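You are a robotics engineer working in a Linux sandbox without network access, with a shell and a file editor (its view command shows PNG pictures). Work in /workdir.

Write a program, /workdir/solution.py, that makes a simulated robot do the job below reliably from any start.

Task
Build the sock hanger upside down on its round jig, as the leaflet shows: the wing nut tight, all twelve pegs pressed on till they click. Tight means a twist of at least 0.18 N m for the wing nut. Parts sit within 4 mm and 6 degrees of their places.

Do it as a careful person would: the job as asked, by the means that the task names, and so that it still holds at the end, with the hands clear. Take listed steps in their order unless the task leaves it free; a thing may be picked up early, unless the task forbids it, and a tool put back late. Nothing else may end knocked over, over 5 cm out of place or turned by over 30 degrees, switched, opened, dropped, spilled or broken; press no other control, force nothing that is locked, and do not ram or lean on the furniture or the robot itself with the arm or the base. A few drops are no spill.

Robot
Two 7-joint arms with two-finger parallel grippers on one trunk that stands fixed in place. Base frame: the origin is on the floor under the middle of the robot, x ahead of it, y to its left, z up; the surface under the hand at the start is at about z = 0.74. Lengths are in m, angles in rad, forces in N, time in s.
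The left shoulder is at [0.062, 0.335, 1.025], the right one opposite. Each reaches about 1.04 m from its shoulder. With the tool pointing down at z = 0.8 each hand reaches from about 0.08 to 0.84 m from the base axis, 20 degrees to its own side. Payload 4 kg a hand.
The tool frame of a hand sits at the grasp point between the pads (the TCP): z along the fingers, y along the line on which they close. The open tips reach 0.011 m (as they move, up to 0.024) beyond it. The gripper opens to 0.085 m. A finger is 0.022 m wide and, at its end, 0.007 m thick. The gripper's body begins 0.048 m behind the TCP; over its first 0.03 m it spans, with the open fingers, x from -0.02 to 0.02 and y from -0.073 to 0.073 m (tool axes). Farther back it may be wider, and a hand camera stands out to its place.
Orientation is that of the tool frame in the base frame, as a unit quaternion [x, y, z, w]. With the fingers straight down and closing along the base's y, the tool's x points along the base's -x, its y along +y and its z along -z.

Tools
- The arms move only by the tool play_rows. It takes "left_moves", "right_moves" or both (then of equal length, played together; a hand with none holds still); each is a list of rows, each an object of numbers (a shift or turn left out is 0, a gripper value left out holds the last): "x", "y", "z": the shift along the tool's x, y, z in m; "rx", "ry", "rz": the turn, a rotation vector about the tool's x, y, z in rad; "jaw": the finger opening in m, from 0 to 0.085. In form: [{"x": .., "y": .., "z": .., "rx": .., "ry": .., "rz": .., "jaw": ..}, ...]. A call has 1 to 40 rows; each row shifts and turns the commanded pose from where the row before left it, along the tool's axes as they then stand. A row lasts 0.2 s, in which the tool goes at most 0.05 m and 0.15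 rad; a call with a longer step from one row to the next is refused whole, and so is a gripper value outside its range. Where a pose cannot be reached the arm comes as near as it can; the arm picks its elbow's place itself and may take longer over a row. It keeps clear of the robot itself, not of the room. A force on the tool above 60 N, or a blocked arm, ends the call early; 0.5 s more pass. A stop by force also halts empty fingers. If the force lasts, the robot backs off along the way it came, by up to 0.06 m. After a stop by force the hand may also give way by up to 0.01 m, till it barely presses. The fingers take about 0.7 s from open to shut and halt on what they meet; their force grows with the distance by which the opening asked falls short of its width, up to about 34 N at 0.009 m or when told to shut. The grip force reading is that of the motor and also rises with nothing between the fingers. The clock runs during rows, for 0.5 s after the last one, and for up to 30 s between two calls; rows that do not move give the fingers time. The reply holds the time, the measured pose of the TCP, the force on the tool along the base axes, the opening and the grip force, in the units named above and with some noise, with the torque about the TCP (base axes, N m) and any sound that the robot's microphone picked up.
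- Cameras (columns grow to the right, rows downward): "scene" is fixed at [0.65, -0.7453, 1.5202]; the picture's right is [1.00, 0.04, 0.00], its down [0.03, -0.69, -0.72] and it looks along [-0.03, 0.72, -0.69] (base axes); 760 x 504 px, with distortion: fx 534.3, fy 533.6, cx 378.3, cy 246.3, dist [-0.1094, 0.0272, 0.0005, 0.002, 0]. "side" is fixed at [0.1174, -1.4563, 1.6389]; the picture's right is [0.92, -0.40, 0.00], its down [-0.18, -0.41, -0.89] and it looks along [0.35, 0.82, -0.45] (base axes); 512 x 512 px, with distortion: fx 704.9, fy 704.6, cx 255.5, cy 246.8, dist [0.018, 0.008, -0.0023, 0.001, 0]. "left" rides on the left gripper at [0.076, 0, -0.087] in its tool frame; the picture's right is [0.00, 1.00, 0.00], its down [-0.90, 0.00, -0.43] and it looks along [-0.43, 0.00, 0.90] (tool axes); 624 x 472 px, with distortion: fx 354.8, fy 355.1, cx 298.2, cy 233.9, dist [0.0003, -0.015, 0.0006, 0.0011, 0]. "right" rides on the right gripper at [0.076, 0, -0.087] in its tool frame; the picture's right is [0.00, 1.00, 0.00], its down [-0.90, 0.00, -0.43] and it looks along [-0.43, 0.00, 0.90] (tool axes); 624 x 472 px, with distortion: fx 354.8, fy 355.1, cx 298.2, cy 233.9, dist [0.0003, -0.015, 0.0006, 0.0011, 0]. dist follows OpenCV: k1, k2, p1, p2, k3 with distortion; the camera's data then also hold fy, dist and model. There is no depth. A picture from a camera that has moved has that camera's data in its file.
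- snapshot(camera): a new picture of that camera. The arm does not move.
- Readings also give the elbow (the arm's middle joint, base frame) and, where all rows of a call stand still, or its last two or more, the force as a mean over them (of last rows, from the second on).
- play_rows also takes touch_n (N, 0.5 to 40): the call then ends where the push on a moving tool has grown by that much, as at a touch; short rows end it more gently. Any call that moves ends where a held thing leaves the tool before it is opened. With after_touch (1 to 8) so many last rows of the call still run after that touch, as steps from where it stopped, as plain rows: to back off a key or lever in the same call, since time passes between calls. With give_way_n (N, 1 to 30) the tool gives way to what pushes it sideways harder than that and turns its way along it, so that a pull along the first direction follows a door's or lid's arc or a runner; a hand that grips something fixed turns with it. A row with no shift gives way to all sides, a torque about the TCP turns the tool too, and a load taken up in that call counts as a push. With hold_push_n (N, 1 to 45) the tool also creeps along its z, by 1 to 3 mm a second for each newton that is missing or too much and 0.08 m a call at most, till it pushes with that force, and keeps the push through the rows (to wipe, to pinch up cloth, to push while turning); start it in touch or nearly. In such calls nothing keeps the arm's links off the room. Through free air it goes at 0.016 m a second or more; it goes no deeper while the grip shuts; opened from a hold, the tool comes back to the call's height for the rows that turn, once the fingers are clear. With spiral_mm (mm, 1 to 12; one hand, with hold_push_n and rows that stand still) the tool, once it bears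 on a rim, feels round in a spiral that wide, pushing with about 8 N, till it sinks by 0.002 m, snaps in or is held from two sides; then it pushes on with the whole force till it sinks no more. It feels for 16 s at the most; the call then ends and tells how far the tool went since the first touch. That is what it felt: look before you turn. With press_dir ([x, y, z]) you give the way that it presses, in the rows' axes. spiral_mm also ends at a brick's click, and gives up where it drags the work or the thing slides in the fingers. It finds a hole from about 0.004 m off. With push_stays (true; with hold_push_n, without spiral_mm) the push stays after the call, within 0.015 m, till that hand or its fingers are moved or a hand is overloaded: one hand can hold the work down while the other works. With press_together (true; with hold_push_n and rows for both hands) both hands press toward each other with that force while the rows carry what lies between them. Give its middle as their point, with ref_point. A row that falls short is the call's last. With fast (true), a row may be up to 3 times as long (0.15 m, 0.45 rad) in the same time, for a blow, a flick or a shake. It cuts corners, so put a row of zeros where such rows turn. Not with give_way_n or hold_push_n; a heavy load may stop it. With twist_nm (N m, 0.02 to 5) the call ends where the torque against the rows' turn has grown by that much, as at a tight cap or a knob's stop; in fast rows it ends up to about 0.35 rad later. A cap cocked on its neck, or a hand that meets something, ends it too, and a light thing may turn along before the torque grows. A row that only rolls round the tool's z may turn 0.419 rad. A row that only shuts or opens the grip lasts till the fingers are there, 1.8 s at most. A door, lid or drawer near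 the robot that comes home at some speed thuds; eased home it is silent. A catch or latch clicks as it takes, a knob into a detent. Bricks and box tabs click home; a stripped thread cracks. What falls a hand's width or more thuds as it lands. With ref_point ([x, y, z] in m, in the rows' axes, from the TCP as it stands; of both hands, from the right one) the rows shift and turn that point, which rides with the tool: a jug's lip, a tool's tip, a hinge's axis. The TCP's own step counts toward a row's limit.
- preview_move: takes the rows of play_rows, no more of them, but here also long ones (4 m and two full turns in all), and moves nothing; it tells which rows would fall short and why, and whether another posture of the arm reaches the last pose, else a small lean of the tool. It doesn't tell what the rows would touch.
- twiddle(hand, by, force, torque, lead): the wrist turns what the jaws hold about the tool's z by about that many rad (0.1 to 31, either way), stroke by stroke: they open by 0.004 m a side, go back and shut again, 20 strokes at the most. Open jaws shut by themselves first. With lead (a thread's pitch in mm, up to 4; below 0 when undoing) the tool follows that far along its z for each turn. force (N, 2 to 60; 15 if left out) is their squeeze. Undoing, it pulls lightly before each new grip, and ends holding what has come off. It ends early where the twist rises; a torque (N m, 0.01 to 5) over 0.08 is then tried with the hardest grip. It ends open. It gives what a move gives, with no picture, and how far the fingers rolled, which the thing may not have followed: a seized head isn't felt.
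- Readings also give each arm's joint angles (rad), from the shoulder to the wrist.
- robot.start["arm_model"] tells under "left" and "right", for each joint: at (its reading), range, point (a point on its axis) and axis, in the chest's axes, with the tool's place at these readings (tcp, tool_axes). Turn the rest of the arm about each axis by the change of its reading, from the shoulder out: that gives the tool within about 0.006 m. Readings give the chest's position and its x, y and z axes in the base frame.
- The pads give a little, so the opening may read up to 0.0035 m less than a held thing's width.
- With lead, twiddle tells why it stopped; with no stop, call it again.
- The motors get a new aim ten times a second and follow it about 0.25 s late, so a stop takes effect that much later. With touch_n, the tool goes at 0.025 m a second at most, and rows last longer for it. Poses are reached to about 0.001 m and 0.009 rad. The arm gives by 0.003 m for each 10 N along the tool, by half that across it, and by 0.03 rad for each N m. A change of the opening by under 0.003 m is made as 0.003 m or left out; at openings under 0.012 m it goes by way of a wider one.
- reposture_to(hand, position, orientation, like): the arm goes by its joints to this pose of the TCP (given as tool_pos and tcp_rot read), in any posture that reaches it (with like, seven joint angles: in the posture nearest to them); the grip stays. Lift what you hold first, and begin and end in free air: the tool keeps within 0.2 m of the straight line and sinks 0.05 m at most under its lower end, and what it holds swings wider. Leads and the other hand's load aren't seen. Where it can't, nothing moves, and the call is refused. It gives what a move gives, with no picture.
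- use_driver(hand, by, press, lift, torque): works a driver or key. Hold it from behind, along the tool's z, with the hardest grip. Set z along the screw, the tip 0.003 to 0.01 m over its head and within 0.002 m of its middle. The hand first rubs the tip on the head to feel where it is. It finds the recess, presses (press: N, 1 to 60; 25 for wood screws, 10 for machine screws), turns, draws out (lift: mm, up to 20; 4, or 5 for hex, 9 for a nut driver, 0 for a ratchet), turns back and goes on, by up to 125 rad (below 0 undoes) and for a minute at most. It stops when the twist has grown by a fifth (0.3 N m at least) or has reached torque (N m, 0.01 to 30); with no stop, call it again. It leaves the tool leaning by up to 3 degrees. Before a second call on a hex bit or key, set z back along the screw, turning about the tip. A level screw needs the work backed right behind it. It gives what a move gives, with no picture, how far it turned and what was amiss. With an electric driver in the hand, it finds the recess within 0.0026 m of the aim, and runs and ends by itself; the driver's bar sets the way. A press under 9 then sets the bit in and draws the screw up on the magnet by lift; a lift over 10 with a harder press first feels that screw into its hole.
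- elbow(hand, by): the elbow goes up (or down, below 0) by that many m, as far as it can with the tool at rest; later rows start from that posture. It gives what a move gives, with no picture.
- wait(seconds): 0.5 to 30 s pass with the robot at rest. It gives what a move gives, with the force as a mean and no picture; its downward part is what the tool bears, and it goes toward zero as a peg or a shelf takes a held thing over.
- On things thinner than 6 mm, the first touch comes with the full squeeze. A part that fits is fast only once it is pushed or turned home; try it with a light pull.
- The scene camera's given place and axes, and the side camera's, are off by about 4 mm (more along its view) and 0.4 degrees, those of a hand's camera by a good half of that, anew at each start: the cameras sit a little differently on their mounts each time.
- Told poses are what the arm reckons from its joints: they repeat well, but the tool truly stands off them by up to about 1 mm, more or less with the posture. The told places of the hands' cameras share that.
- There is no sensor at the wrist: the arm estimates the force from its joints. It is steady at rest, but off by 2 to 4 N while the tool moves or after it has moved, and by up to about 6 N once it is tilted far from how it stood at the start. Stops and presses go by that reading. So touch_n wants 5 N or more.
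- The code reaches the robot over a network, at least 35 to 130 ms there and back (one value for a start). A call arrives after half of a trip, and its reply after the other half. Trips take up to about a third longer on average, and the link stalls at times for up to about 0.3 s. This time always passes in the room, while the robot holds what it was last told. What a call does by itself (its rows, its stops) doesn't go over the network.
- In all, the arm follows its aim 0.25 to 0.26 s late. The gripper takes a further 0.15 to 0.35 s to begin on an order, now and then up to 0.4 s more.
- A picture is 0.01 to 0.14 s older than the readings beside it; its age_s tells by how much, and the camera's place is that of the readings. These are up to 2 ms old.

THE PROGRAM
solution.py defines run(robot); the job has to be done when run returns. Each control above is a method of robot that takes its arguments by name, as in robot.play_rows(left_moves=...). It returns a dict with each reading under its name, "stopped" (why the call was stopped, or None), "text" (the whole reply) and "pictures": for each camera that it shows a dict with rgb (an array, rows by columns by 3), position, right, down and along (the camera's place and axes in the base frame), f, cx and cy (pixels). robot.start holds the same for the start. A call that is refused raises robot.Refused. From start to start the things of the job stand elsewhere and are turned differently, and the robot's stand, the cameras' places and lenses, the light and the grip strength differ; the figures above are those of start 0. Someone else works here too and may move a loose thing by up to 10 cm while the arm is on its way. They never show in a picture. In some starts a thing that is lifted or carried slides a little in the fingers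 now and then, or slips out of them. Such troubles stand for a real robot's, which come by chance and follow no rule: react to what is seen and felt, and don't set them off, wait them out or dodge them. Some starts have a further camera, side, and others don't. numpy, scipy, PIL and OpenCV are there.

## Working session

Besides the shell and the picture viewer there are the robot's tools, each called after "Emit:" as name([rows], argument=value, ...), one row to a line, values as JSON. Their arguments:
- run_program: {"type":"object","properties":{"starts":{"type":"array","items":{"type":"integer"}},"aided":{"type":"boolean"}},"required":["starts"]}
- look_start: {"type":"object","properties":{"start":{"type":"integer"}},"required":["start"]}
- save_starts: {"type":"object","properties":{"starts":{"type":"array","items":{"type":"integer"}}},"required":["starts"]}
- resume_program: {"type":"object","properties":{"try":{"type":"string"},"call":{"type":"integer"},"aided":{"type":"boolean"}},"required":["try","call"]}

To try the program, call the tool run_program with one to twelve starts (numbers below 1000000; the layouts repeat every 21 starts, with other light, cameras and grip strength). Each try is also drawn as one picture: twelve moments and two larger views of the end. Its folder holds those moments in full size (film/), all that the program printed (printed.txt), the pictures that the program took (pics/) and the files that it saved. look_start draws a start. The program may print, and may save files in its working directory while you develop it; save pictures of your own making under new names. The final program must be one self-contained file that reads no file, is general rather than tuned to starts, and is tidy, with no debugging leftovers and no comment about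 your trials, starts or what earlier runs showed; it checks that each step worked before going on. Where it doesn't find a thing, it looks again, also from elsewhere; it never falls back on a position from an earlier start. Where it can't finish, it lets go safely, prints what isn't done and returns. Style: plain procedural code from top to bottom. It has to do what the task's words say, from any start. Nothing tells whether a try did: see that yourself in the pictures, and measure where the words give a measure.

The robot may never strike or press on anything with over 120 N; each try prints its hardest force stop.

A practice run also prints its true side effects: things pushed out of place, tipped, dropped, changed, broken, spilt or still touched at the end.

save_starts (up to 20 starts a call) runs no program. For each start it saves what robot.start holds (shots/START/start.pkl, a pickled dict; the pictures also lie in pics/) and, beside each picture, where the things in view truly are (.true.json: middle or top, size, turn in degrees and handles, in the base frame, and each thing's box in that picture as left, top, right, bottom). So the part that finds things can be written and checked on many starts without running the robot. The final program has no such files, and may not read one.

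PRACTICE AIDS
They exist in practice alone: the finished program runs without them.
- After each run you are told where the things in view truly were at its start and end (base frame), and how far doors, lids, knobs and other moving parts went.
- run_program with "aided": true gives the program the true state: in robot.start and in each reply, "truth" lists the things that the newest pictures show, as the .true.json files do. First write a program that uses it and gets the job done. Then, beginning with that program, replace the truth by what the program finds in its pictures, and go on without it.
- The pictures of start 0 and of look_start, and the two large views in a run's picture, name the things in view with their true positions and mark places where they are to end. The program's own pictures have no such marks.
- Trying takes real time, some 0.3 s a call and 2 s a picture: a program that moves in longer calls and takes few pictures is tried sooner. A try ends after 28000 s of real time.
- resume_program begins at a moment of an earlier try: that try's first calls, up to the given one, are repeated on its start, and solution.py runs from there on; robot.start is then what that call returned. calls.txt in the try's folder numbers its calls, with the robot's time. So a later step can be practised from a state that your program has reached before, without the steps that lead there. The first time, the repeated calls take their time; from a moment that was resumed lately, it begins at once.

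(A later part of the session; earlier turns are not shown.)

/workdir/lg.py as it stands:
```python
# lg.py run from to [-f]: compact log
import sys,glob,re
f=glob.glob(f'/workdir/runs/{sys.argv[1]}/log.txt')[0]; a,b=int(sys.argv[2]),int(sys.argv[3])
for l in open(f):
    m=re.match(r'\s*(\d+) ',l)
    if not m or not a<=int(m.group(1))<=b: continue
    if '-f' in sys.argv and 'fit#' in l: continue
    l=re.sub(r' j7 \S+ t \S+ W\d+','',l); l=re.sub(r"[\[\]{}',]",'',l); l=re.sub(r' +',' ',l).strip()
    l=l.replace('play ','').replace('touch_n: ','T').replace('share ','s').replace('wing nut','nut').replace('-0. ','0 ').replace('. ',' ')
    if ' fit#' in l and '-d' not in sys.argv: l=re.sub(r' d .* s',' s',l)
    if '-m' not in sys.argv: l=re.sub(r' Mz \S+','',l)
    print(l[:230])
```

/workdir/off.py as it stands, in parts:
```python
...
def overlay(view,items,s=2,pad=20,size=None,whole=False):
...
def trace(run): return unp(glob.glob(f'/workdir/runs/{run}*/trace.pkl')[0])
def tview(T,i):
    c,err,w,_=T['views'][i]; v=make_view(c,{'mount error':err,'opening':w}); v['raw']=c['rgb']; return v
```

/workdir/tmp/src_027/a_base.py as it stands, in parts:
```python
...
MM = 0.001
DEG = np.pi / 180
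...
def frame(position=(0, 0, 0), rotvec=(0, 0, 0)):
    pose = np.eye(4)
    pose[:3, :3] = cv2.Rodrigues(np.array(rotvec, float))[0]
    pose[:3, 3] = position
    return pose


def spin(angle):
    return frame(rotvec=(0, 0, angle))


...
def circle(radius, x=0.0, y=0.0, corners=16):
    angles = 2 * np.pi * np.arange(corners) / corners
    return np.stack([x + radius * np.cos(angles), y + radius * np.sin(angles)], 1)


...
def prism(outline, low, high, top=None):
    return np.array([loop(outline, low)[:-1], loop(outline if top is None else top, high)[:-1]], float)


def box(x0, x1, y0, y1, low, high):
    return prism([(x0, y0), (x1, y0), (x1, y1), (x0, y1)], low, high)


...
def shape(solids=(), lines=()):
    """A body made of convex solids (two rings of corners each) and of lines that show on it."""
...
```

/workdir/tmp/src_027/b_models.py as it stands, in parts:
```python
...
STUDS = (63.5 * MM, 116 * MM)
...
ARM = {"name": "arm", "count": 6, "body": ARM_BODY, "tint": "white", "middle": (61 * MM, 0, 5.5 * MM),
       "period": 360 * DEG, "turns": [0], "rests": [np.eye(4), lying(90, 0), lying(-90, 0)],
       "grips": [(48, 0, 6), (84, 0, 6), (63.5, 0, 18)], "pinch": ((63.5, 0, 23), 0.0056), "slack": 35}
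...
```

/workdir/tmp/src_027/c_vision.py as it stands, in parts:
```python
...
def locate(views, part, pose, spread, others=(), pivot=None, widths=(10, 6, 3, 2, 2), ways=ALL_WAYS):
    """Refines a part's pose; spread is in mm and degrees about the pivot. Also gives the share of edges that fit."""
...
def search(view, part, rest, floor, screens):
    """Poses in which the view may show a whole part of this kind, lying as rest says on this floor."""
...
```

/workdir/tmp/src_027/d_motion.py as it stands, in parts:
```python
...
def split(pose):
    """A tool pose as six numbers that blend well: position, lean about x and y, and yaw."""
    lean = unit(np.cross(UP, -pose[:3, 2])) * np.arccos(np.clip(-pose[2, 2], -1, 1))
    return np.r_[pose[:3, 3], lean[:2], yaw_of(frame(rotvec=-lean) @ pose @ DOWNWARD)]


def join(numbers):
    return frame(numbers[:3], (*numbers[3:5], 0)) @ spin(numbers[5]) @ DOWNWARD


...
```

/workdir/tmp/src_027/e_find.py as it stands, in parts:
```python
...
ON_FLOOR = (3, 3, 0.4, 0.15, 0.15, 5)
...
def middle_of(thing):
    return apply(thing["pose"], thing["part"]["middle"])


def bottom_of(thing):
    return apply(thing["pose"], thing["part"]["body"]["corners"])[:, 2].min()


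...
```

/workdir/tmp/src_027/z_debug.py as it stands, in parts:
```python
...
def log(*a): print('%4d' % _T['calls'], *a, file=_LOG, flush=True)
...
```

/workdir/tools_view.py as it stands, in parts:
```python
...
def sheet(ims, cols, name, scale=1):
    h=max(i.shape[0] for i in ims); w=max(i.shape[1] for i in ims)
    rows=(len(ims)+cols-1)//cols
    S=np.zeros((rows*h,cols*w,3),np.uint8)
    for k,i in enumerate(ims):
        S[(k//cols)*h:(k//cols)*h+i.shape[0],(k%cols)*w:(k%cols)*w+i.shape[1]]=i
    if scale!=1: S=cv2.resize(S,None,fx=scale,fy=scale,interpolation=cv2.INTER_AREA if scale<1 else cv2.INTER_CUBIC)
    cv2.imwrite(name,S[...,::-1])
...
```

View /workdir/tmp/a.png

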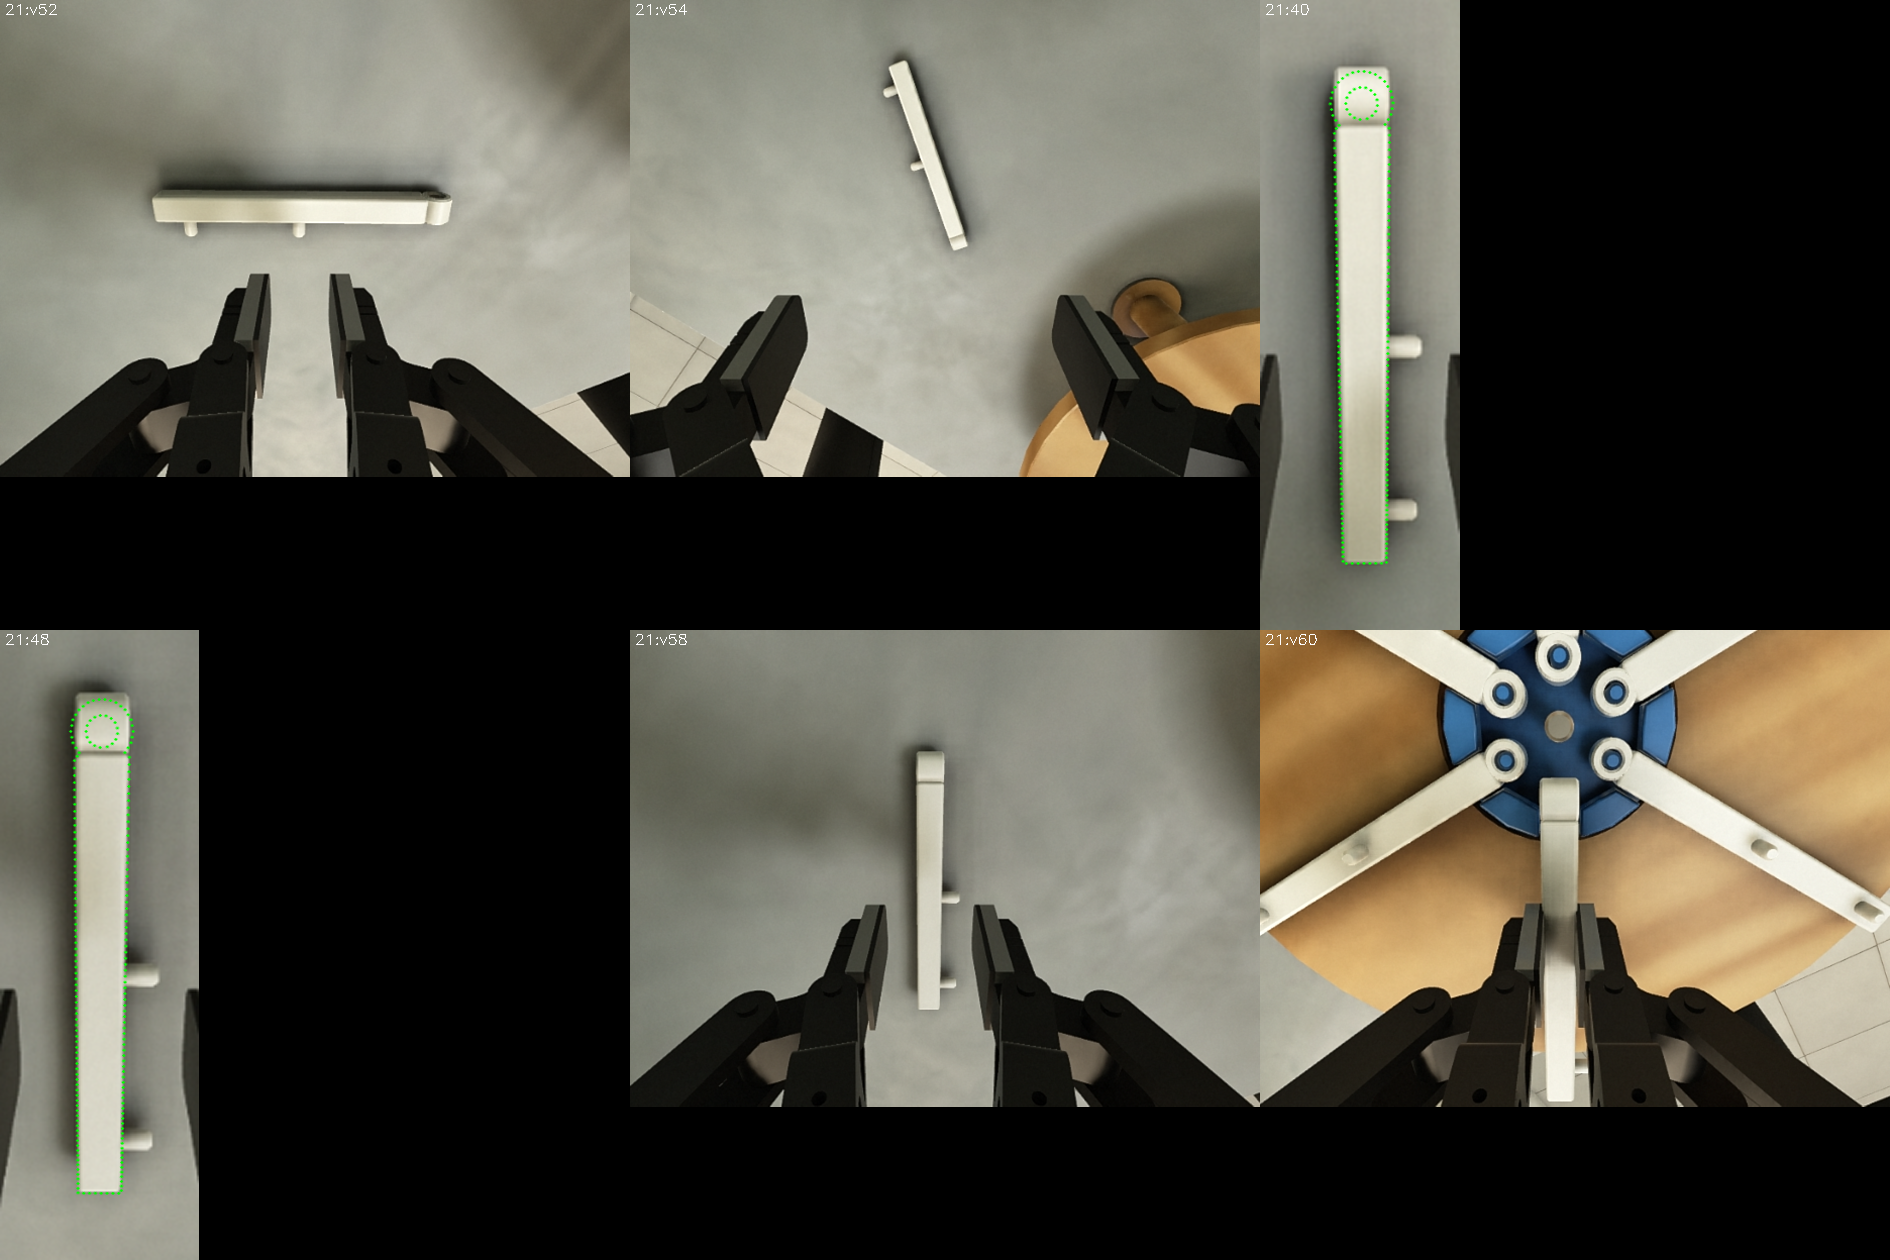

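```bash
cd /workdir; cat > tmp/t34.py <<'E'
exec(open('/workdir/off.py').read())
if len(sys.argv)>1: exec(open(sys.argv[1]).read())
T=trace('027_start21'); ims=[]
for v0,mid,yaw in ((53,(727,319),58),(49,(684,273),59),(113,(730,320),150),(117,(726,323),180)):
    views=[tview(T,v0+k) for k in range(3)]; out=[]
    for rest in ARM['rests']:
      for flip in (0,180):
        t={'part':ARM,'pose':spin((yaw+flip)*DEG)@rest}
        pose=frame(np.r_[np.array(mid)*MM-middle_of(t)[:2],0.7406-bottom_of(t)])@t['pose']
        p,s=max((locate(views,ARM,pose@frame((d*MM,0,0)),ON_FLOOR,widths=(8,4,2,2)) for d in (-5,0,5)),key=best_fit); out.append((s,p))
    print(v0,np.array([o[0] for o in out]))
    if v0 in (53,113):
        p=max(out[2:],key=lambda o:o[0])[1]
        ims+=[overlay(v,[(ARM,p,[])],size=600) for v in views]
sheet(ims,3,'/workdir/tmp/a.png')
E
python tmp/t34.py
```

```text
53 [0.68 0.42 0.38 0.36 0.68 0.37]
49 [0.66 0.43 0.22 0.26 0.68 0.26]
113 [0.57 0.54 0.32 0.42 0.7  0.32]
117 [0.8  0.5  0.27 0.28 0.27 0.27]
```

View /workdir/tmp/a.png

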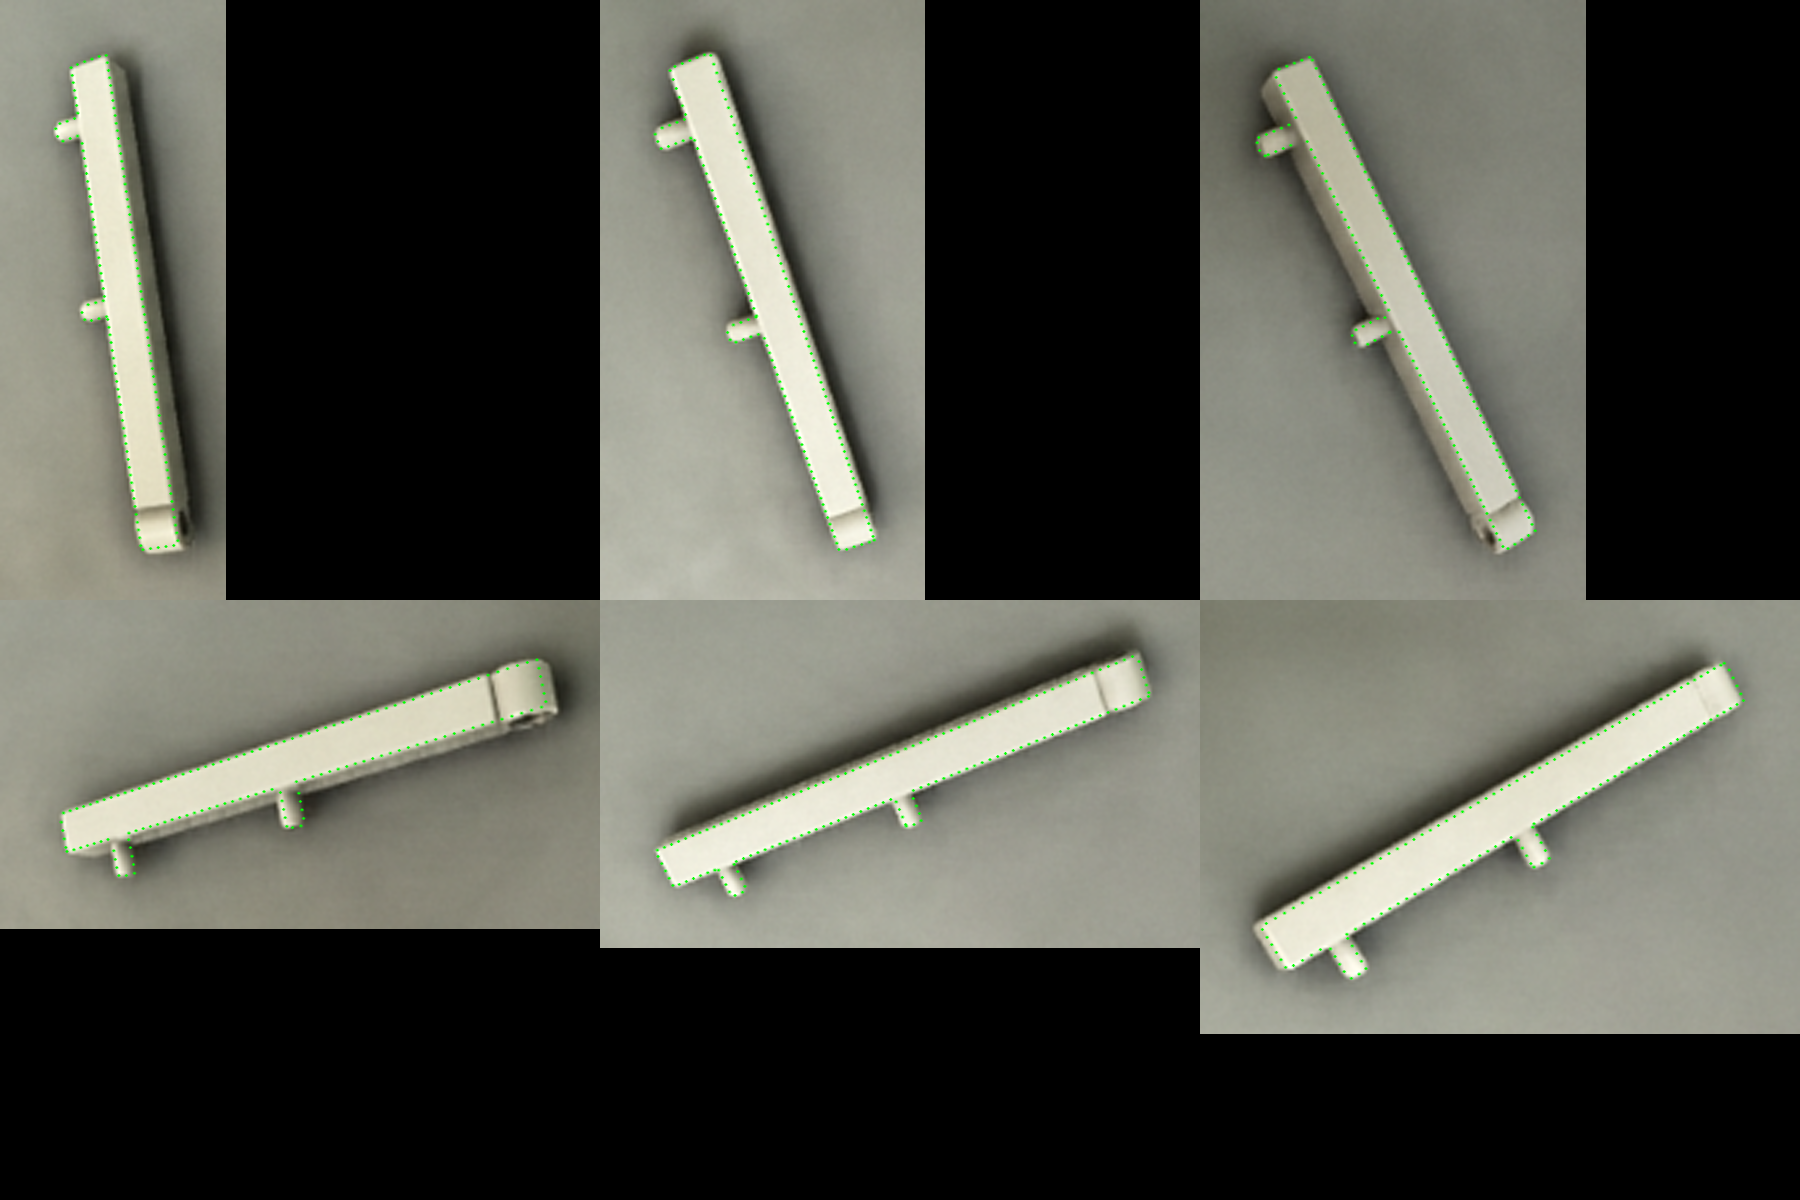

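```bash
cd /workdir; cat > tmp/t35.py <<'E'
exec(open('/workdir/off.py').read())
T=trace('027_start21'); sets=[]
for v0,mid,yaw in ((53,(727,319),58),(49,(684,273),59),(113,(730,320),150),(26,(683,273),58),(117,(726,323),180)):
    sets.append(([tview(T,v0+k) for k in range(3)],mid,yaw))
sets.append(([tview(T,56)],(727,319),58)); sets.append(([tview(T,52)],(684,273),59))
def studs(r,top=19.9): return [prism(circle(r, x / MM, corners=12), 10.7, top) for x in STUDS]
def test(tag,f):
    ARM_FACES[1:]=[f(1),f(-1)]; out=[]
    for views,mid,yaw in sets:
        t={'part':ARM,'pose':spin((yaw)*DEG)@ARM['rests'][2]}
        pose=frame(np.r_[np.array(mid)*MM-middle_of(t)[:2],0.7406-bottom_of(t)])@t['pose']
        out.append(max((locate(views,ARM,pose@frame((d*MM,0,0)),ON_FLOOR,widths=(8,4,2,2)) for d in (-3,3)),key=best_fit)[1])
    print(tag,np.array(out),flush=True)
for r in (2.3,2.8):
  for x0 in (-4.5,-5.5,-6.5):
    test((r,x0),lambda s: shape([box(x0,129.7,s*5.5,s*6.27,0.2,10.7),*studs(r)]))
  test((r,'ring'),lambda s: shape([prism(circle(7.05),0.2,10.7),box(5.5,129.7,s*5.5,s*6.27,0.2,10.7),*studs(r)]))
  test((r,'ring6.5'),lambda s: shape([prism(circle(6.5),0.2,10.7),box(5.5,129.7,s*5.5,s*6.27,0.2,10.7),*studs(r)]))
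  test((r,'half'),lambda s: shape([prism([(7.05*np.cos(a*DEG),s*7.05*np.sin(a*DEG)) for a in (45,70,90,110,135,160)],0.2,10.7),box(5.5,129.7,s*5.5,s*6.27,0.2,10.7),*studs(r)]))
E
python tmp/t35.py
```

```text
(2.3, -4.5) [0.68 0.68 0.71 0.72 0.27 0.49 0.6 ]
(2.3, -5.5) [0.69 0.71 0.62 0.71 0.22 0.68 0.49]
(2.3, -6.5) [0.63 0.7  0.69 0.76 0.17 0.67 0.5 ]
(2.3, 'ring') [0.58 0.63 0.55 0.62 0.16 0.48 0.43]
(2.3, 'ring6.5') [0.68 0.7  0.65 0.67 0.17 0.65 0.61]
(2.3, 'half') [0.63 0.7  0.67 0.74 0.16 0.62 0.45]
(2.8, -4.5) [0.61 0.56 0.69 0.62 0.26 0.54 0.63]
(2.8, -5.5) [0.6  0.58 0.63 0.64 0.21 0.51 0.53]
(2.8, -6.5) [0.54 0.52 0.67 0.7  0.18 0.34 0.6 ]
(2.8, 'ring') [0.55 0.51 0.53 0.54 0.14 0.45 0.39]
(2.8, 'ring6.5') [0.65 0.57 0.62 0.66 0.17 0.48 0.61]
(2.8, 'half') [0.56 0.6  0.61 0.65 0.16 0.5  0.51]
```

```bash
cd /workdir; grep -n "> straighten" runs/027_start15/log.txt runs/027_start35/log.txt; python lg.py 027_start15 255 400 -f 2>/dev/null | awk '/straighten/{p=1} p{print} /> fill/{if(p)exit}' | cut -c1-130 | grep -v "w 85"
```

```text
runs/027_start15/log.txt:495: 323 > straighten_arms right
runs/027_start35/log.txt:472: 282 > straighten_arms right
323 > straighten_arms right
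325 hub v84 684.2 -1.2 26.7 4 2.2 2.8 3.7 5.6 4 s 99999293
327 hub v85 683.6 0 26.7 3.8 2.3 3 3.5 5.4 4.2 s 79899275
328 r 9 690.2 112.1 877.4 -93.5 -25 0.1 F -1.3 0.6 -0.9 w 50.0
329 r 3 690.5 112.4 851.2 -93.3 -25 -0.1 F -0.5 1.1 -0.7 w 50.0 T14
330 r 1 688.3 113.2 851.4 -92.7 -25.2 -0.1 F -2.6 1.6 -0.1 w 13.3
331 r 1 690.3 111.9 851.2 -93.2 -25.2 -0.1 F -0.4 1.2 -0.7 w 50.3
332 r 15 576.5 -53.8 875.9 -153.4 -5.1 0.4 F 0.5 -0.7 -0.3 w 50.3
333 r 3 576.5 -53.6 850.6 -153.4 -5.1 -0.1 F 0.2 0.9 -0.8 w 50.3 T14
334 r 1 578.3 -56.2 851 -153.2 -4.8 0 F -0.2 -1.8 -1.4 w 13.3
335 r 1 576.6 -53.6 851 -153.2 -5.3 -0.1 F -0.9 1.1 -2.0 w 50.3
336 r 13 584.3 65.8 875.1 146.6 -4.9 0.2 F -0.4 0.1 -0.3 w 50.3
337 r 3 583.4 65.9 851.4 146.6 -4.9 0.2 F 1.2 -0.1 0.1 w 50.3 T14
338 r 1 582.2 64.4 851.1 147.1 -4.9 0.5 F -2.3 -2.3 1.4 w 13.3
339 r 1 583.6 65.5 851.1 146.5 -5 -0.1 F -1.1 -0.5 -0.6 w 50.3
340 r 10 777.4 -60.4 877.2 146.9 -25 0.1 F 0.3 -0.3 -0.5 w 50.3
341 r 3 776.9 -61.5 850.9 146.6 -25.1 0.1 F 0.1 0.2 0.1 w 50.3 T14
342 r 1 777.8 -59.8 851.7 146.7 -25.2 -0.2 F 2.0 1.2 -0.1 w 13.3
343 r 1 776.9 -61.7 850.7 146.9 -24.9 0.3 F -0.2 0.1 -0.5 w 50.0
344 r 15 784.1 50 877.2 -153.5 -25.3 0 F 0.4 1.5 0.0 w 50.0
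345 r 3 783.9 49.9 850.9 -153.4 -25.2 0.1 F -1.0 1.2 0.4 w 50.0 T14
346 r 1 781.2 56.2 851.8 -152.6 -25.1 -0.3 F -4.1 4.4 0.9 w 13.9
347 r 1 781.5 55.9 851.8 -152.6 -25.1 -0.3 F -0.3 0.4 -0.3 w 50.0
348 r 15 677.5 -123.8 876.3 -94.3 -4.6 0.2 F -0.7 0.3 -1.0 w 50.0
349 r 3 676.4 -118.9 850.6 -93.3 -4.9 -0.1 F 0.3 2.0 0.3 w 50.0 T14
350 r 1 678.6 -119.8 851.4 -93 -5.4 0.2 F 4.3 1.6 -0.8 w 13.3
351 r 1 675.8 -119.6 850.4 -93.6 -4.9 -0.2 F -0.2 0.1 -1.0 w 50.3
353 hub v86 684.2 -1.2 26.1 2.3 1.9 2 2.2 6 1.4 s 89919194
355 hub v87 683.4 0.2 26.1 2.2 2 2.1 1.7 5.8 1.6 s 69899384
356 r 9 694.1 111.4 876.6 -95.6 -25.1 -0.2 F 0.0 1.7 -1.1 w 50.3
357 r 3 694.1 111.9 851.4 -95.6 -25 -0.1 F 1.2 0.0 0.4 w 50.3 T14
358 r 1 692.6 112.6 851.7 -95.4 -24.9 -0.1 F -3.6 0.6 -0.2 w 13.3
359 r 1 693.4 112 851.3 -95.4 -24.9 -0.1 F -0.3 2.0 -0.7 w 50.3
360 r 15 575.1 -50.6 875.5 -155.3 -5.2 0.3 F -0.4 0.6 -0.3 w 50.3
361 r 3 575.3 -50.8 850.6 -155.3 -5.2 -0.2 F 0.6 0.2 1.0 w 50.0 T14
362 r 1 576.6 -53.8 851.2 -155 -5 -0.1 F 1.0 -1.9 -0.5 w 13.6
363 r 1 575.3 -50.8 850.9 -155.5 -4.9 -0.1 F 0.1 0.2 -0.7 w 50.3
364 r 13 585.7 68.7 875.5 144.9 -4.9 0 F -0.6 -0.7 -0.3 w 50.3
365 r 3 585.5 68.1 851.2 144.4 -4.9 -0.1 F -0.7 0.4 -0.5 w 50.3 T14
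366 r 1 584.3 66.8 851.2 144.9 -4.9 0.1 F -1.0 -2.7 -1.0 w 13.6
367 r 1 585.5 68.9 851.8 144.3 -4.9 0.1 F 1.0 0.5 -1.2 w 50.3
368 r 10 775.4 -63.5 876.9 144.7 -25.1 -0.2 F 0.2 -0.4 -0.1 w 50.3
369 r 3 776.2 -64.3 851.2 144.7 -25.1 -0.2 F 0.7 -0.7 1.2 w 50.3 T14
370 r 1 776.9 -63.4 851.9 145.1 -25.2 -0.3 F 3.4 0.6 -0.4 w 13.3
371 r 1 776 -64.4 851.5 145.3 -25.1 0.3 F -0.8 -0.4 0.1 w 50.0
372 r 14 788.4 41.6 877 -159.4 -25.2 -0.4 F -0.1 0.6 -0.4 w 50.0
373 r 3 787.4 41.5 851.8 -159.4 -24.8 -0.2 F 0.5 1.2 0.3 w 50.0 T14
374 r 1 781.8 54.7 854.4 -158.6 -24.9 -1 F -8.3 8.8 2.2 w 15.0
375 r 1 781.9 54.6 854.5 -158.7 -24.9 -1 F -0.7 -0.9 -0.4 w 50.3
376 r 15 676.4 -130.4 875.1 -96 -4 0.5 F -0.5 -0.2 -1.2 w 50.3
377 r 3 674.1 -118.9 850.7 -94.9 -5 0.1 F 0.1 0.3 -0.6 w 50.3 T14
378 r 1 676 -119.4 851.3 -94.6 -5.1 0.2 F 3.0 1.1 0.4 w 13.3
379 r 1 674.6 -119.4 850.2 -94.7 -5.5 -0.1 F -0.8 0.9 -0.2 w 50.3
381 hub v88 684.2 -1.4 25.7 0.1 0.6 0.3 0.5 5.9 0.5 s 78978294
383 hub v89 683.6 -0.3 25.9 -0.1 0.4 0.2 0 5.7 0.4 s 79898213
384 r 17 791.1 33.2 876.4 -164.7 -25 -0.2 F -0.3 -0.4 -0.6 w 50.3
385 r 3 791.3 33.2 856.7 -164.9 -25.5 -0.1 F -3.1 -0.1 5.0 w 50.3 T14
386 r 1 791.3 32.7 851 -165 -24.9 -0.1 F 0.0 1.2 -0.4 w 10.5
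387 r 1 791.7 31.8 850.9 -164.9 -25 0.1 F 0.6 -0.9 -0.3 w 50.3
389 hub v90 684.2 0.1 30.5 0.6 1 0.7 0.9 6.4 0.9 s 69969794
391 hub v91 683.6 1.4 31 -0.1 0.5 0.2 -0.1 5.7 0.4 s 78897524
392 r 18 793.5 23.7 876.2 -170.5 -25.1 0 F 0.2 0.2 0.8 w 50.3
393 r 3 792.3 24.1 851.5 -170.5 -25.1 0 F -0.1 -0.9 0.7 w 50.3 T14
394 r 1 792.3 24 851.5 -170.5 -25.1 0 F -0.1 -0.9 0.7 w 11.2
395 r 1 792.3 24 851.5 -170.5 -25.1 0 F -0.1 -1.0 0.7 w 50.3
397 hub v92 684.2 0.2 31 0 0.5 0.1 0.2 5.8 0.3 s 79949294
399 hub v93 683.5 1.2 31.2 -0.3 0.3 0 -0.3 5.4 0.2 s 68788443
400 r 19 794.5 16.3 876.8 -175.4 -25 0 F 1.7 -0.3 -0.2 w 50.3
```

```bash
cd /workdir; python lg.py 027_start42 505 522 2>/dev/null | cut -c1-230; grep " hub v" runs/027_start35/log.txt | awk 'NR%6==0' | tail -22 | cut -c1-120;
```

```text
505 r 26 724.7 -306.2 888.6 -153.4 -32 0.2 F 1.0 -0.5 0.8 w 12.1
506 r 14 798.9 57.7 977.9 -153.4 -32 0.2 F -0.5 -2.0 0.9 w 12.1
507 fit#147 v113 peg held 805.4 60.6 909.8 -153.4 0.5 0.1 s0.93
507 hub v113 684.6 -1.5 27.9 0.3 0.2 -0.5 0.7 -0.5 -0.5 s 70090000
508 r 8 800.7 58.9 915.5 -152.8 -31.3 -0.3 F -0.4 0.6 2.2 w 12.1
509 fit#148 v114 peg held 806.2 62.2 847.6 -152.6 0 -0.3 s0.97
509 hub v114 684.7 -1.4 27.9 0.3 0.2 -0.5 0.7 -0.5 -0.5 s 00090000
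509 lined True 0.2 13.5 0.3
510 r 6 800.6 59.3 909.1 -152.8 -31.7 -0.2 F -1.5 -1.0 8.8 w 12.1
511 r 4 800.6 59.4 908.8 -152.8 -31.8 -0.2 F -2.8 -1.5 11.9 w 12.1
512 r 4 801 59.5 908.2 -152.7 -31.9 -0.1 F -4.1 -2.8 15.8 w 12.1
513 r 4 801.5 59.6 907.8 -152.7 -32.3 -0.3 F -5.4 -2.3 19.3 w 12.1
514 r 4 803 60.4 906.3 -152.8 -32.7 -0.4 F -4.5 -2.5 22.7 w 12.1
515 r 4 804.1 61.2 905.5 -152.8 -33.1 -0.4 F -3.1 -1.9 24.4 w 12.1
516 r 4 805.1 61.9 904.5 -152.8 -33.4 -0.3 F -1.9 -2.0 28.1 w 12.1
517 r 4 806.2 61.9 900.8 -152.8 -34 -0.4 F -2.2 -1.3 3.3 w 12.1 stopped in row 4 (right hand): the arm was blocked; the commanded pose is now the measured one heard: snap stops so far: 1
518 r 3 806.3 61.9 900.8 -152.8 -34 -0.4 F -2.1 -1.1 3.8 w 12.1 stops so far: 1
518 pressed 9.9 -1.4 2.7 -1.4 heard: snap
518 > let_go right
519 r 1 806.3 61.9 899.6 -152.8 -34 -0.4 F 0.2 0.1 1.1 w 27.5 stops so far: 1
520 r 3 792.2 54.3 925.1 -152.9 -33.9 -0.5 F 0.0 0.7 1.8 w 27.5 stops so far: 1
520 > is_in_place right peg
521 hub v115 684.2 -1 28 0.3 0.2 -0.7 0.7 -0.5 -0.5 s 00090000
521 fit#149 v115 peg 807.7 63.4 834.1 -151.8 -0.5 -0.8 s0.38
521 in place True
521 > fetch right
521 > pick_up right peg
522 r 27 608.8 -279.3 860.7 90.9 -32 -0.1 F -0.4 -1.2 1.7 w 27.5 stops so far: 1
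  49   hub v19 [684.2  -0.2  30.1] [] s 9
  78   hub v27 [683.9  -0.1  30.1] [ 0.4 -0.6] s 999
  99   hub v34 [684.6   0.2  30.3] [ 0.1 -0.5 -0.3] s 9999
 141   hub v43 [684.2  -0.1  30.1] [ 0.3 -0.6 -0.1 -0.   0.3] s 807999
 163   hub v50 [685.1  -0.1  29.6] [ 0.8  0.1  0.6  1.2 -0.4  0.1] s 4989600
 196   hub v58 [683.8   0.1  30. ] [-0.2 -0.3 -0.1  0.  -0.2 -0.7] s 89509904
 230   hub v64 [685.1  -1.5  27.6] [3.  1.7 3.3 3.7 2.2 3.5] s 69695995
 266   hub v70 [685.2  -2.3  27.9] [2.9 1.3 3.4 4.  1.7 2.9] s 79599995
 294   hub v76 [685.   -1.4  27.1] [1.5 1.3 0.8 1.6 1.5 0.4] s 59989884
 326   hub v82 [685.1  -1.8  27. ] [1.1 1.3 0.8 1.4 0.  0.5] s 59989914
 368   hub v90 [685.4  -1.9  27.4] [ 0.2  0.9 -0.3  0.6 -0.1  0.4] s 89419904
 431   hub v98 [685.9  -1.7  29.5] [-0.2  0.7 -2.9 -0.2 -0.2 -0.7] s 98158814
 456   hub v105 [685.7  -2.4  28.8] [ 1.3  1.5 -1.3  1.4  0.2  0.6] s 80179174
 496   hub v113 [685.2  -2.3  30.3] [-0.1  0.7 -3.7  0.6 -0.5 -0.9] s 00008000
 548   hub v119 [685.   -3.3  30.2] [-0.1  0.7 -3.7  0.7 -0.5 -0.9] s 00008000
 624   hub v127 [686.3  -0.2  30.6] [-0.4  0.7 -3.5  0.  -0.5 -0.9] s 08000000
 651   hub v134 [685.4   2.7  29. ] [-1.3  0.4 -2.6  0.  -0.5 -0.9] s 80290095
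 681   hub v141 [686.3   1.6  28. ] [ 0.7  1.3 -2.7 -0.9 -0.4  0.3] s 98900903
```

```bash
cd /workdir; cat > tmp/t36.py <<'E'
import sys,glob,re,numpy as np
for f in sorted(sum((glob.glob(f'/workdir/runs/{a}*/log.txt') for a in sys.argv[1:]),[])):
    L=open(f).read().split('\n'); i1=[i for i,l in enumerate(L) if '> straighten' in l][0]; i0=max(i for i,l in enumerate(L[:i1]) if '> let_go' in l)
    out=[]; best=None; 
    for l in L[i0:i1]:
        m=re.search(r'wing nut  \[(.*?)\].*share (\S+)',l)
        if m and (best is None or float(m.group(2))>best[1]): best=(float(m.group(1).split()[2]),float(m.group(2)))
        m=re.search(r'hub v\d+ \[(.*?)\] \[(.*?)\]',l)
        if m and best:
            h=np.array(m.group(1).split(),float); s=np.array(m.group(2).split(),float)
            out.append('%.1f/%.0f/%.1f'%(best[0]-843.2,(h[2]%60),s.mean())); best=None
    print(f.split('/')[-2][4:],' '.join(out))
E
python tmp/t36.py 027
```

```text
start1 7.2/30/0.7 5.5/29/1.0 4.9/28/2.3 4.2/28/3.0 3.5/28/3.2 2.9/28/2.4 2.3/27/3.5 1.7/28/2.2 1.0/30/1.1 -0.1/29/2.1 -0.7/28/3.3 -1.0/28/3.2 -1.6/27/3.5 -1.5/26/2.4
start15 7.2/30/-0.1 6.6/28/2.6 5.8/28/1.5 5.1/28/1.8 4.1/28/2.2 4.3/28/2.7 3.9/28/2.6 3.0/28/2.8 2.6/28/2.0 1.5/28/2.6 0.5/27/3.1 0.0/28/3.1 -0.9/27/3.3 -0.9/27/3.5
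start21 7.3/30/-0.1 6.3/29/1.1 5.7/28/2.2 5.0/28/2.3 4.4/29/1.1 3.7/28/2.5 2.8/29/0.9 2.6/29/1.1 2.0/30/0.7 1.2/29/1.6 0.4/30/0.7 -0.4/30/0.3 -0.3/28/2.9 -0.5/26/2.9
start35 8.2/30/0.3 7.3/29/1.7 6.9/27/3.2 6.4/27/3.1 6.1/27/3.1 5.8/28/2.9 5.5/28/2.8 5.1/28/2.6 4.8/28/2.9 4.5/27/3.2 4.0/28/2.7 3.2/28/2.7 2.0/29/1.5 1.1/28/0.9
start36 7.2/29/0.7 6.2/29/1.1 5.7/28/2.4 5.3/28/2.6 5.4/27/2.9 4.7/30/0.2 3.9/28/2.9 3.3/29/2.0 3.0/28/3.2 2.4/28/3.0 1.6/28/2.9 0.8/29/1.2 0.0/30/0.2 -0.3/26/-0.2
start37 7.0/30/0.4 6.6/30/0.2 6.2/30/0.1 5.7/30/-0.1 4.7/30/0.1 3.6/30/-0.2 3.2/30/-0.4 2.5/30/-0.5 1.6/30/-0.5 1.1/30/-0.0 0.1/30/-0.4 0.2/30/0.3 -0.1/29/1.7 -0.7/28/1.8
start38 7.8/31/1.1 7.5/31/1.3 7.2/31/1.5 6.6/28/5.1 6.8/27/6.1 6.0/26/6.5 5.4/29/4.0 5.6/28/4.8 5.1/28/5.1 4.1/28/4.2 4.2/28/4.5 3.0/27/5.3 2.1/27/5.9 1.0/26/5.9
start39 7.7/30/0.4 7.3/29/2.0 7.0/28/2.4 6.2/28/2.4 6.0/28/2.4 6.0/29/1.6 5.1/30/0.7 4.5/30/0.5 4.4/28/3.0 3.0/29/1.8 2.5/30/1.3 1.9/29/1.9 1.4/28/1.5 0.9/27/0.3
start40 7.6/30/-0.2 6.7/28/2.5 6.5/28/3.0 5.8/28/2.8 4.8/28/2.7 4.3/28/2.5 3.9/29/1.2 3.1/29/1.6 2.8/28/2.8 2.1/28/2.7 1.4/28/2.9 0.9/28/2.9 0.2/27/3.1 -0.8/27/3.2
start42 8.1/30/0.4 6.6/29/2.1 6.0/28/3.3 5.3/28/3.3 5.5/27/3.8 4.8/28/3.7 4.6/28/3.8 3.6/29/2.5 3.4/28/3.3 2.4/28/3.6 1.9/28/3.6 1.0/28/3.8 0.7/28/3.9 -0.5/27/3.7
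start43 7.6/30/0.2 6.8/28/3.0 6.0/27/3.2 5.6/27/3.3 5.0/27/3.2 4.7/28/3.0 3.8/28/2.6 4.0/29/1.9 2.8/28/2.3 1.9/28/2.8 2.4/29/1.6 0.3/30/0.8 0.6/28/2.4 0.4/27/2.2
start8 7.5/30/-0.2 6.1/28/2.3 5.8/28/2.7 5.2/28/2.9 4.4/28/2.8 4.4/28/2.6 3.5/28/2.8 3.5/29/1.9 2.5/29/1.5 2.3/28/3.7 1.8/28/3.7 1.0/30/1.5 1.5/27/3.5 0.5/27/3.6
```

```bash
cd /workdir; cat > tmp/t37.py <<'E'
import sys,glob,re,numpy as np
for f in sorted(sum((glob.glob(f'/workdir/runs/{a}*/log.txt') for a in sys.argv[1:]),[])):
    L=open(f).read().split('\n'); i1=[i for i,l in enumerate(L) if '> straighten' in l][0]; i0=max(i for i,l in enumerate(L[:i1]) if '> let_go' in l)
    out=[]; tail=False
    for l in L[i0:i1]:
        m=re.search(r'play r (\d+) \[(.*?)\].* Mz (\S+) w (\S+) j7 (\S+)',l)
        if not m: continue
        if 'twist_nm' in l:
            tail='stopped' in l; out.append(('STOP(%.2f) '%(float(m.group(5))-j) if tail else '')+m.group(3))
        elif tail and float(m.group(4))<25: out.append('%s(%.2f)'%(m.group(3),float(m.group(5))-j))
        j=float(m.group(5))
    print(f.split('/')[-2][4:],' '.join(out))
E
python tmp/t37.py 027
```

```text
start1 -0.02 -0.06 -0.08 0.01 0.07 -0.02 0.01 -0.06 0.02 -0.04 -0.03 -0.09 STOP(-1.31) -0.04 0.2(-0.09) 0.37(-0.10) 0.31(-0.10) 0.44(-0.10) 0.5(-0.10)
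start15 0.04 0.13 -0.01 0.01 STOP(-0.76) 0.05 0.02(-0.10) -0.04(-0.10) -0.08(-0.10) -0.02(-0.10) 0.06(-0.10) 0.09(-0.10) -0.07(-0.09) -0.04(-0.10) -0.04(-0.11) 0.04(-0.09) -0.06(-0.10) 0.04(0.00) 0.0 0.05 0.08 0.04 0.0 0.17 0.08 STOP(-1.08) 0.1 0.58(-0.09) 0.51(-0.10)
start21 0.14 -0.05 0.02 0.04 -0.06 0.1 -0.1 -0.05 0.11 0.13 -0.06 0.21 STOP(-0.79) 0.13 0.26(-0.09) 0.32(-0.10) 0.36(-0.10) 0.25(-0.10) 0.22(-0.10) 0.35(-0.10) 0.48(-0.09) 0.53(-0.10)
start35 0.03 0.07 -0.03 0.05 0.05 0.04 0.1 0.02 0.09 0.03 0.09 0.05 STOP(-0.87) -0.02 0.43(-0.08) 0.34(-0.10) 0.44(-0.09) 0.56(-0.09)
start36 0.0 -0.13 -0.13 -0.17 0.02 STOP(-0.98) 0.02 0.06(-0.09) -0.06(-0.10) -0.01(-0.10) 0.02(-0.10) -0.04(-0.10) -0.04(-0.10) -0.01(-0.10) -0.06(-0.10) -0.2(-0.10) -0.2(-0.10) -0.1(-0.10) -0.13(-0.00) -0.16 -0.13 -0.01 -0.05 -0.12 0.03 STOP(-1.34) -0.11 -0.07(-0.09) 0.26(-0.09) 0.3(-0.10)
start37 0.02 0.02 -0.07 0.0 -0.01 -0.04 -0.19 -0.02 -0.02 0.1 0.03 0.04 STOP(-0.90) 0.05 0.32(-0.09) 0.35(-0.10) 0.44(-0.10)
start38 0.11 -0.04 -0.09 0.04 0.0 0.18 0.25 0.13 -0.01 0.01 0.05 0.14 STOP(-0.47) -0.07 0.15(-0.09) 0.12(-0.09) 0.23(-0.09) 0.31(-0.10) 0.36(-0.09) 0.48(-0.10) 0.39(-0.10) 0.38(-0.09) 0.43(-0.10) 0.42(-0.10)
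start39 0.08 0.18 0.15 0.12 0.09 0.17 0.11 0.07 0.04 0.17 0.17 0.2 STOP(-1.17) 0.1 0.25(-0.09) 0.38(-0.09) 0.4(-0.10) 0.43(-0.10) 0.63(-0.09) 0.43(-0.10) 0.68(-0.10) 0.69(-0.10)
start40 0.26 0.23 0.21 0.23 0.21 0.07 0.03 0.09 0.01 0.11 0.08 0.16 STOP(-0.89) 0.03 0.19(-0.09) 0.39(-0.09) 0.48(-0.10) 0.53(-0.10) 0.6(-0.10)
start42 0.06 0.05 -0.06 -0.01 0.09 0.03 -0.07 0.07 0.06 0.03 0.0 -0.12 STOP(-1.21) 0.12 0.36(-0.09) 0.29(-0.10) 0.39(-0.09) 0.37(-0.10) 0.4(-0.10) 0.42(-0.10)
start43 -0.31 -0.13 -0.31 -0.27 -0.35 -0.29 -0.18 -0.22 -0.2 -0.22 -0.4 -0.35 STOP(-1.43) -0.2 0.1(-0.09) 0.1(-0.09)
start8 0.0 0.09 0.0 -0.04 -0.02 -0.02 -0.02 -0.04 -0.05 0.02 -0.11 -0.01 STOP(-1.17) 0.04 0.22(-0.09) 0.16(-0.10) 0.22(-0.10) 0.24(-0.09) 0.41(-0.10) 0.46(-0.10)
```

```bash
cd /workdir; cat runs/02[457]_*/log.txt | grep " hub v" | awk '{s=$NF; m=0; for(i=1;i<=length(s);i++){c=substr(s,i,1); if(c>m)m=c} h[m]++} END{for(k in h) print k,h[k]}' | sort; for f in runs/02[457]_*/log.txt; do grep -H " hub v" $f | awk '{s=$NF; m=0; for(i=1;i<=length(s);i++){c=substr(s,i,1); if(c>m)m=c} if(m<6) printf "%s:%s ",$4,s} END{print ""}' | sed "s|^|${f:5:12} |" ; done | grep -v "027_start8" | awk 'NF>1' | cut -c1-250
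```

```text
0 46
1 3
2 3
3 3
4 7
5 9
7 8
8 283
9 2672
025_start1/l v168:04000000 
025_start21/ v139:00050000 
025_start35/ v148:00500000 
025_start8/l v119:00005000 
027_start21/ v224:00005000 
027_start35/ v115:00004000 v129:05000000 
027_start43/ v126:05000000 
```

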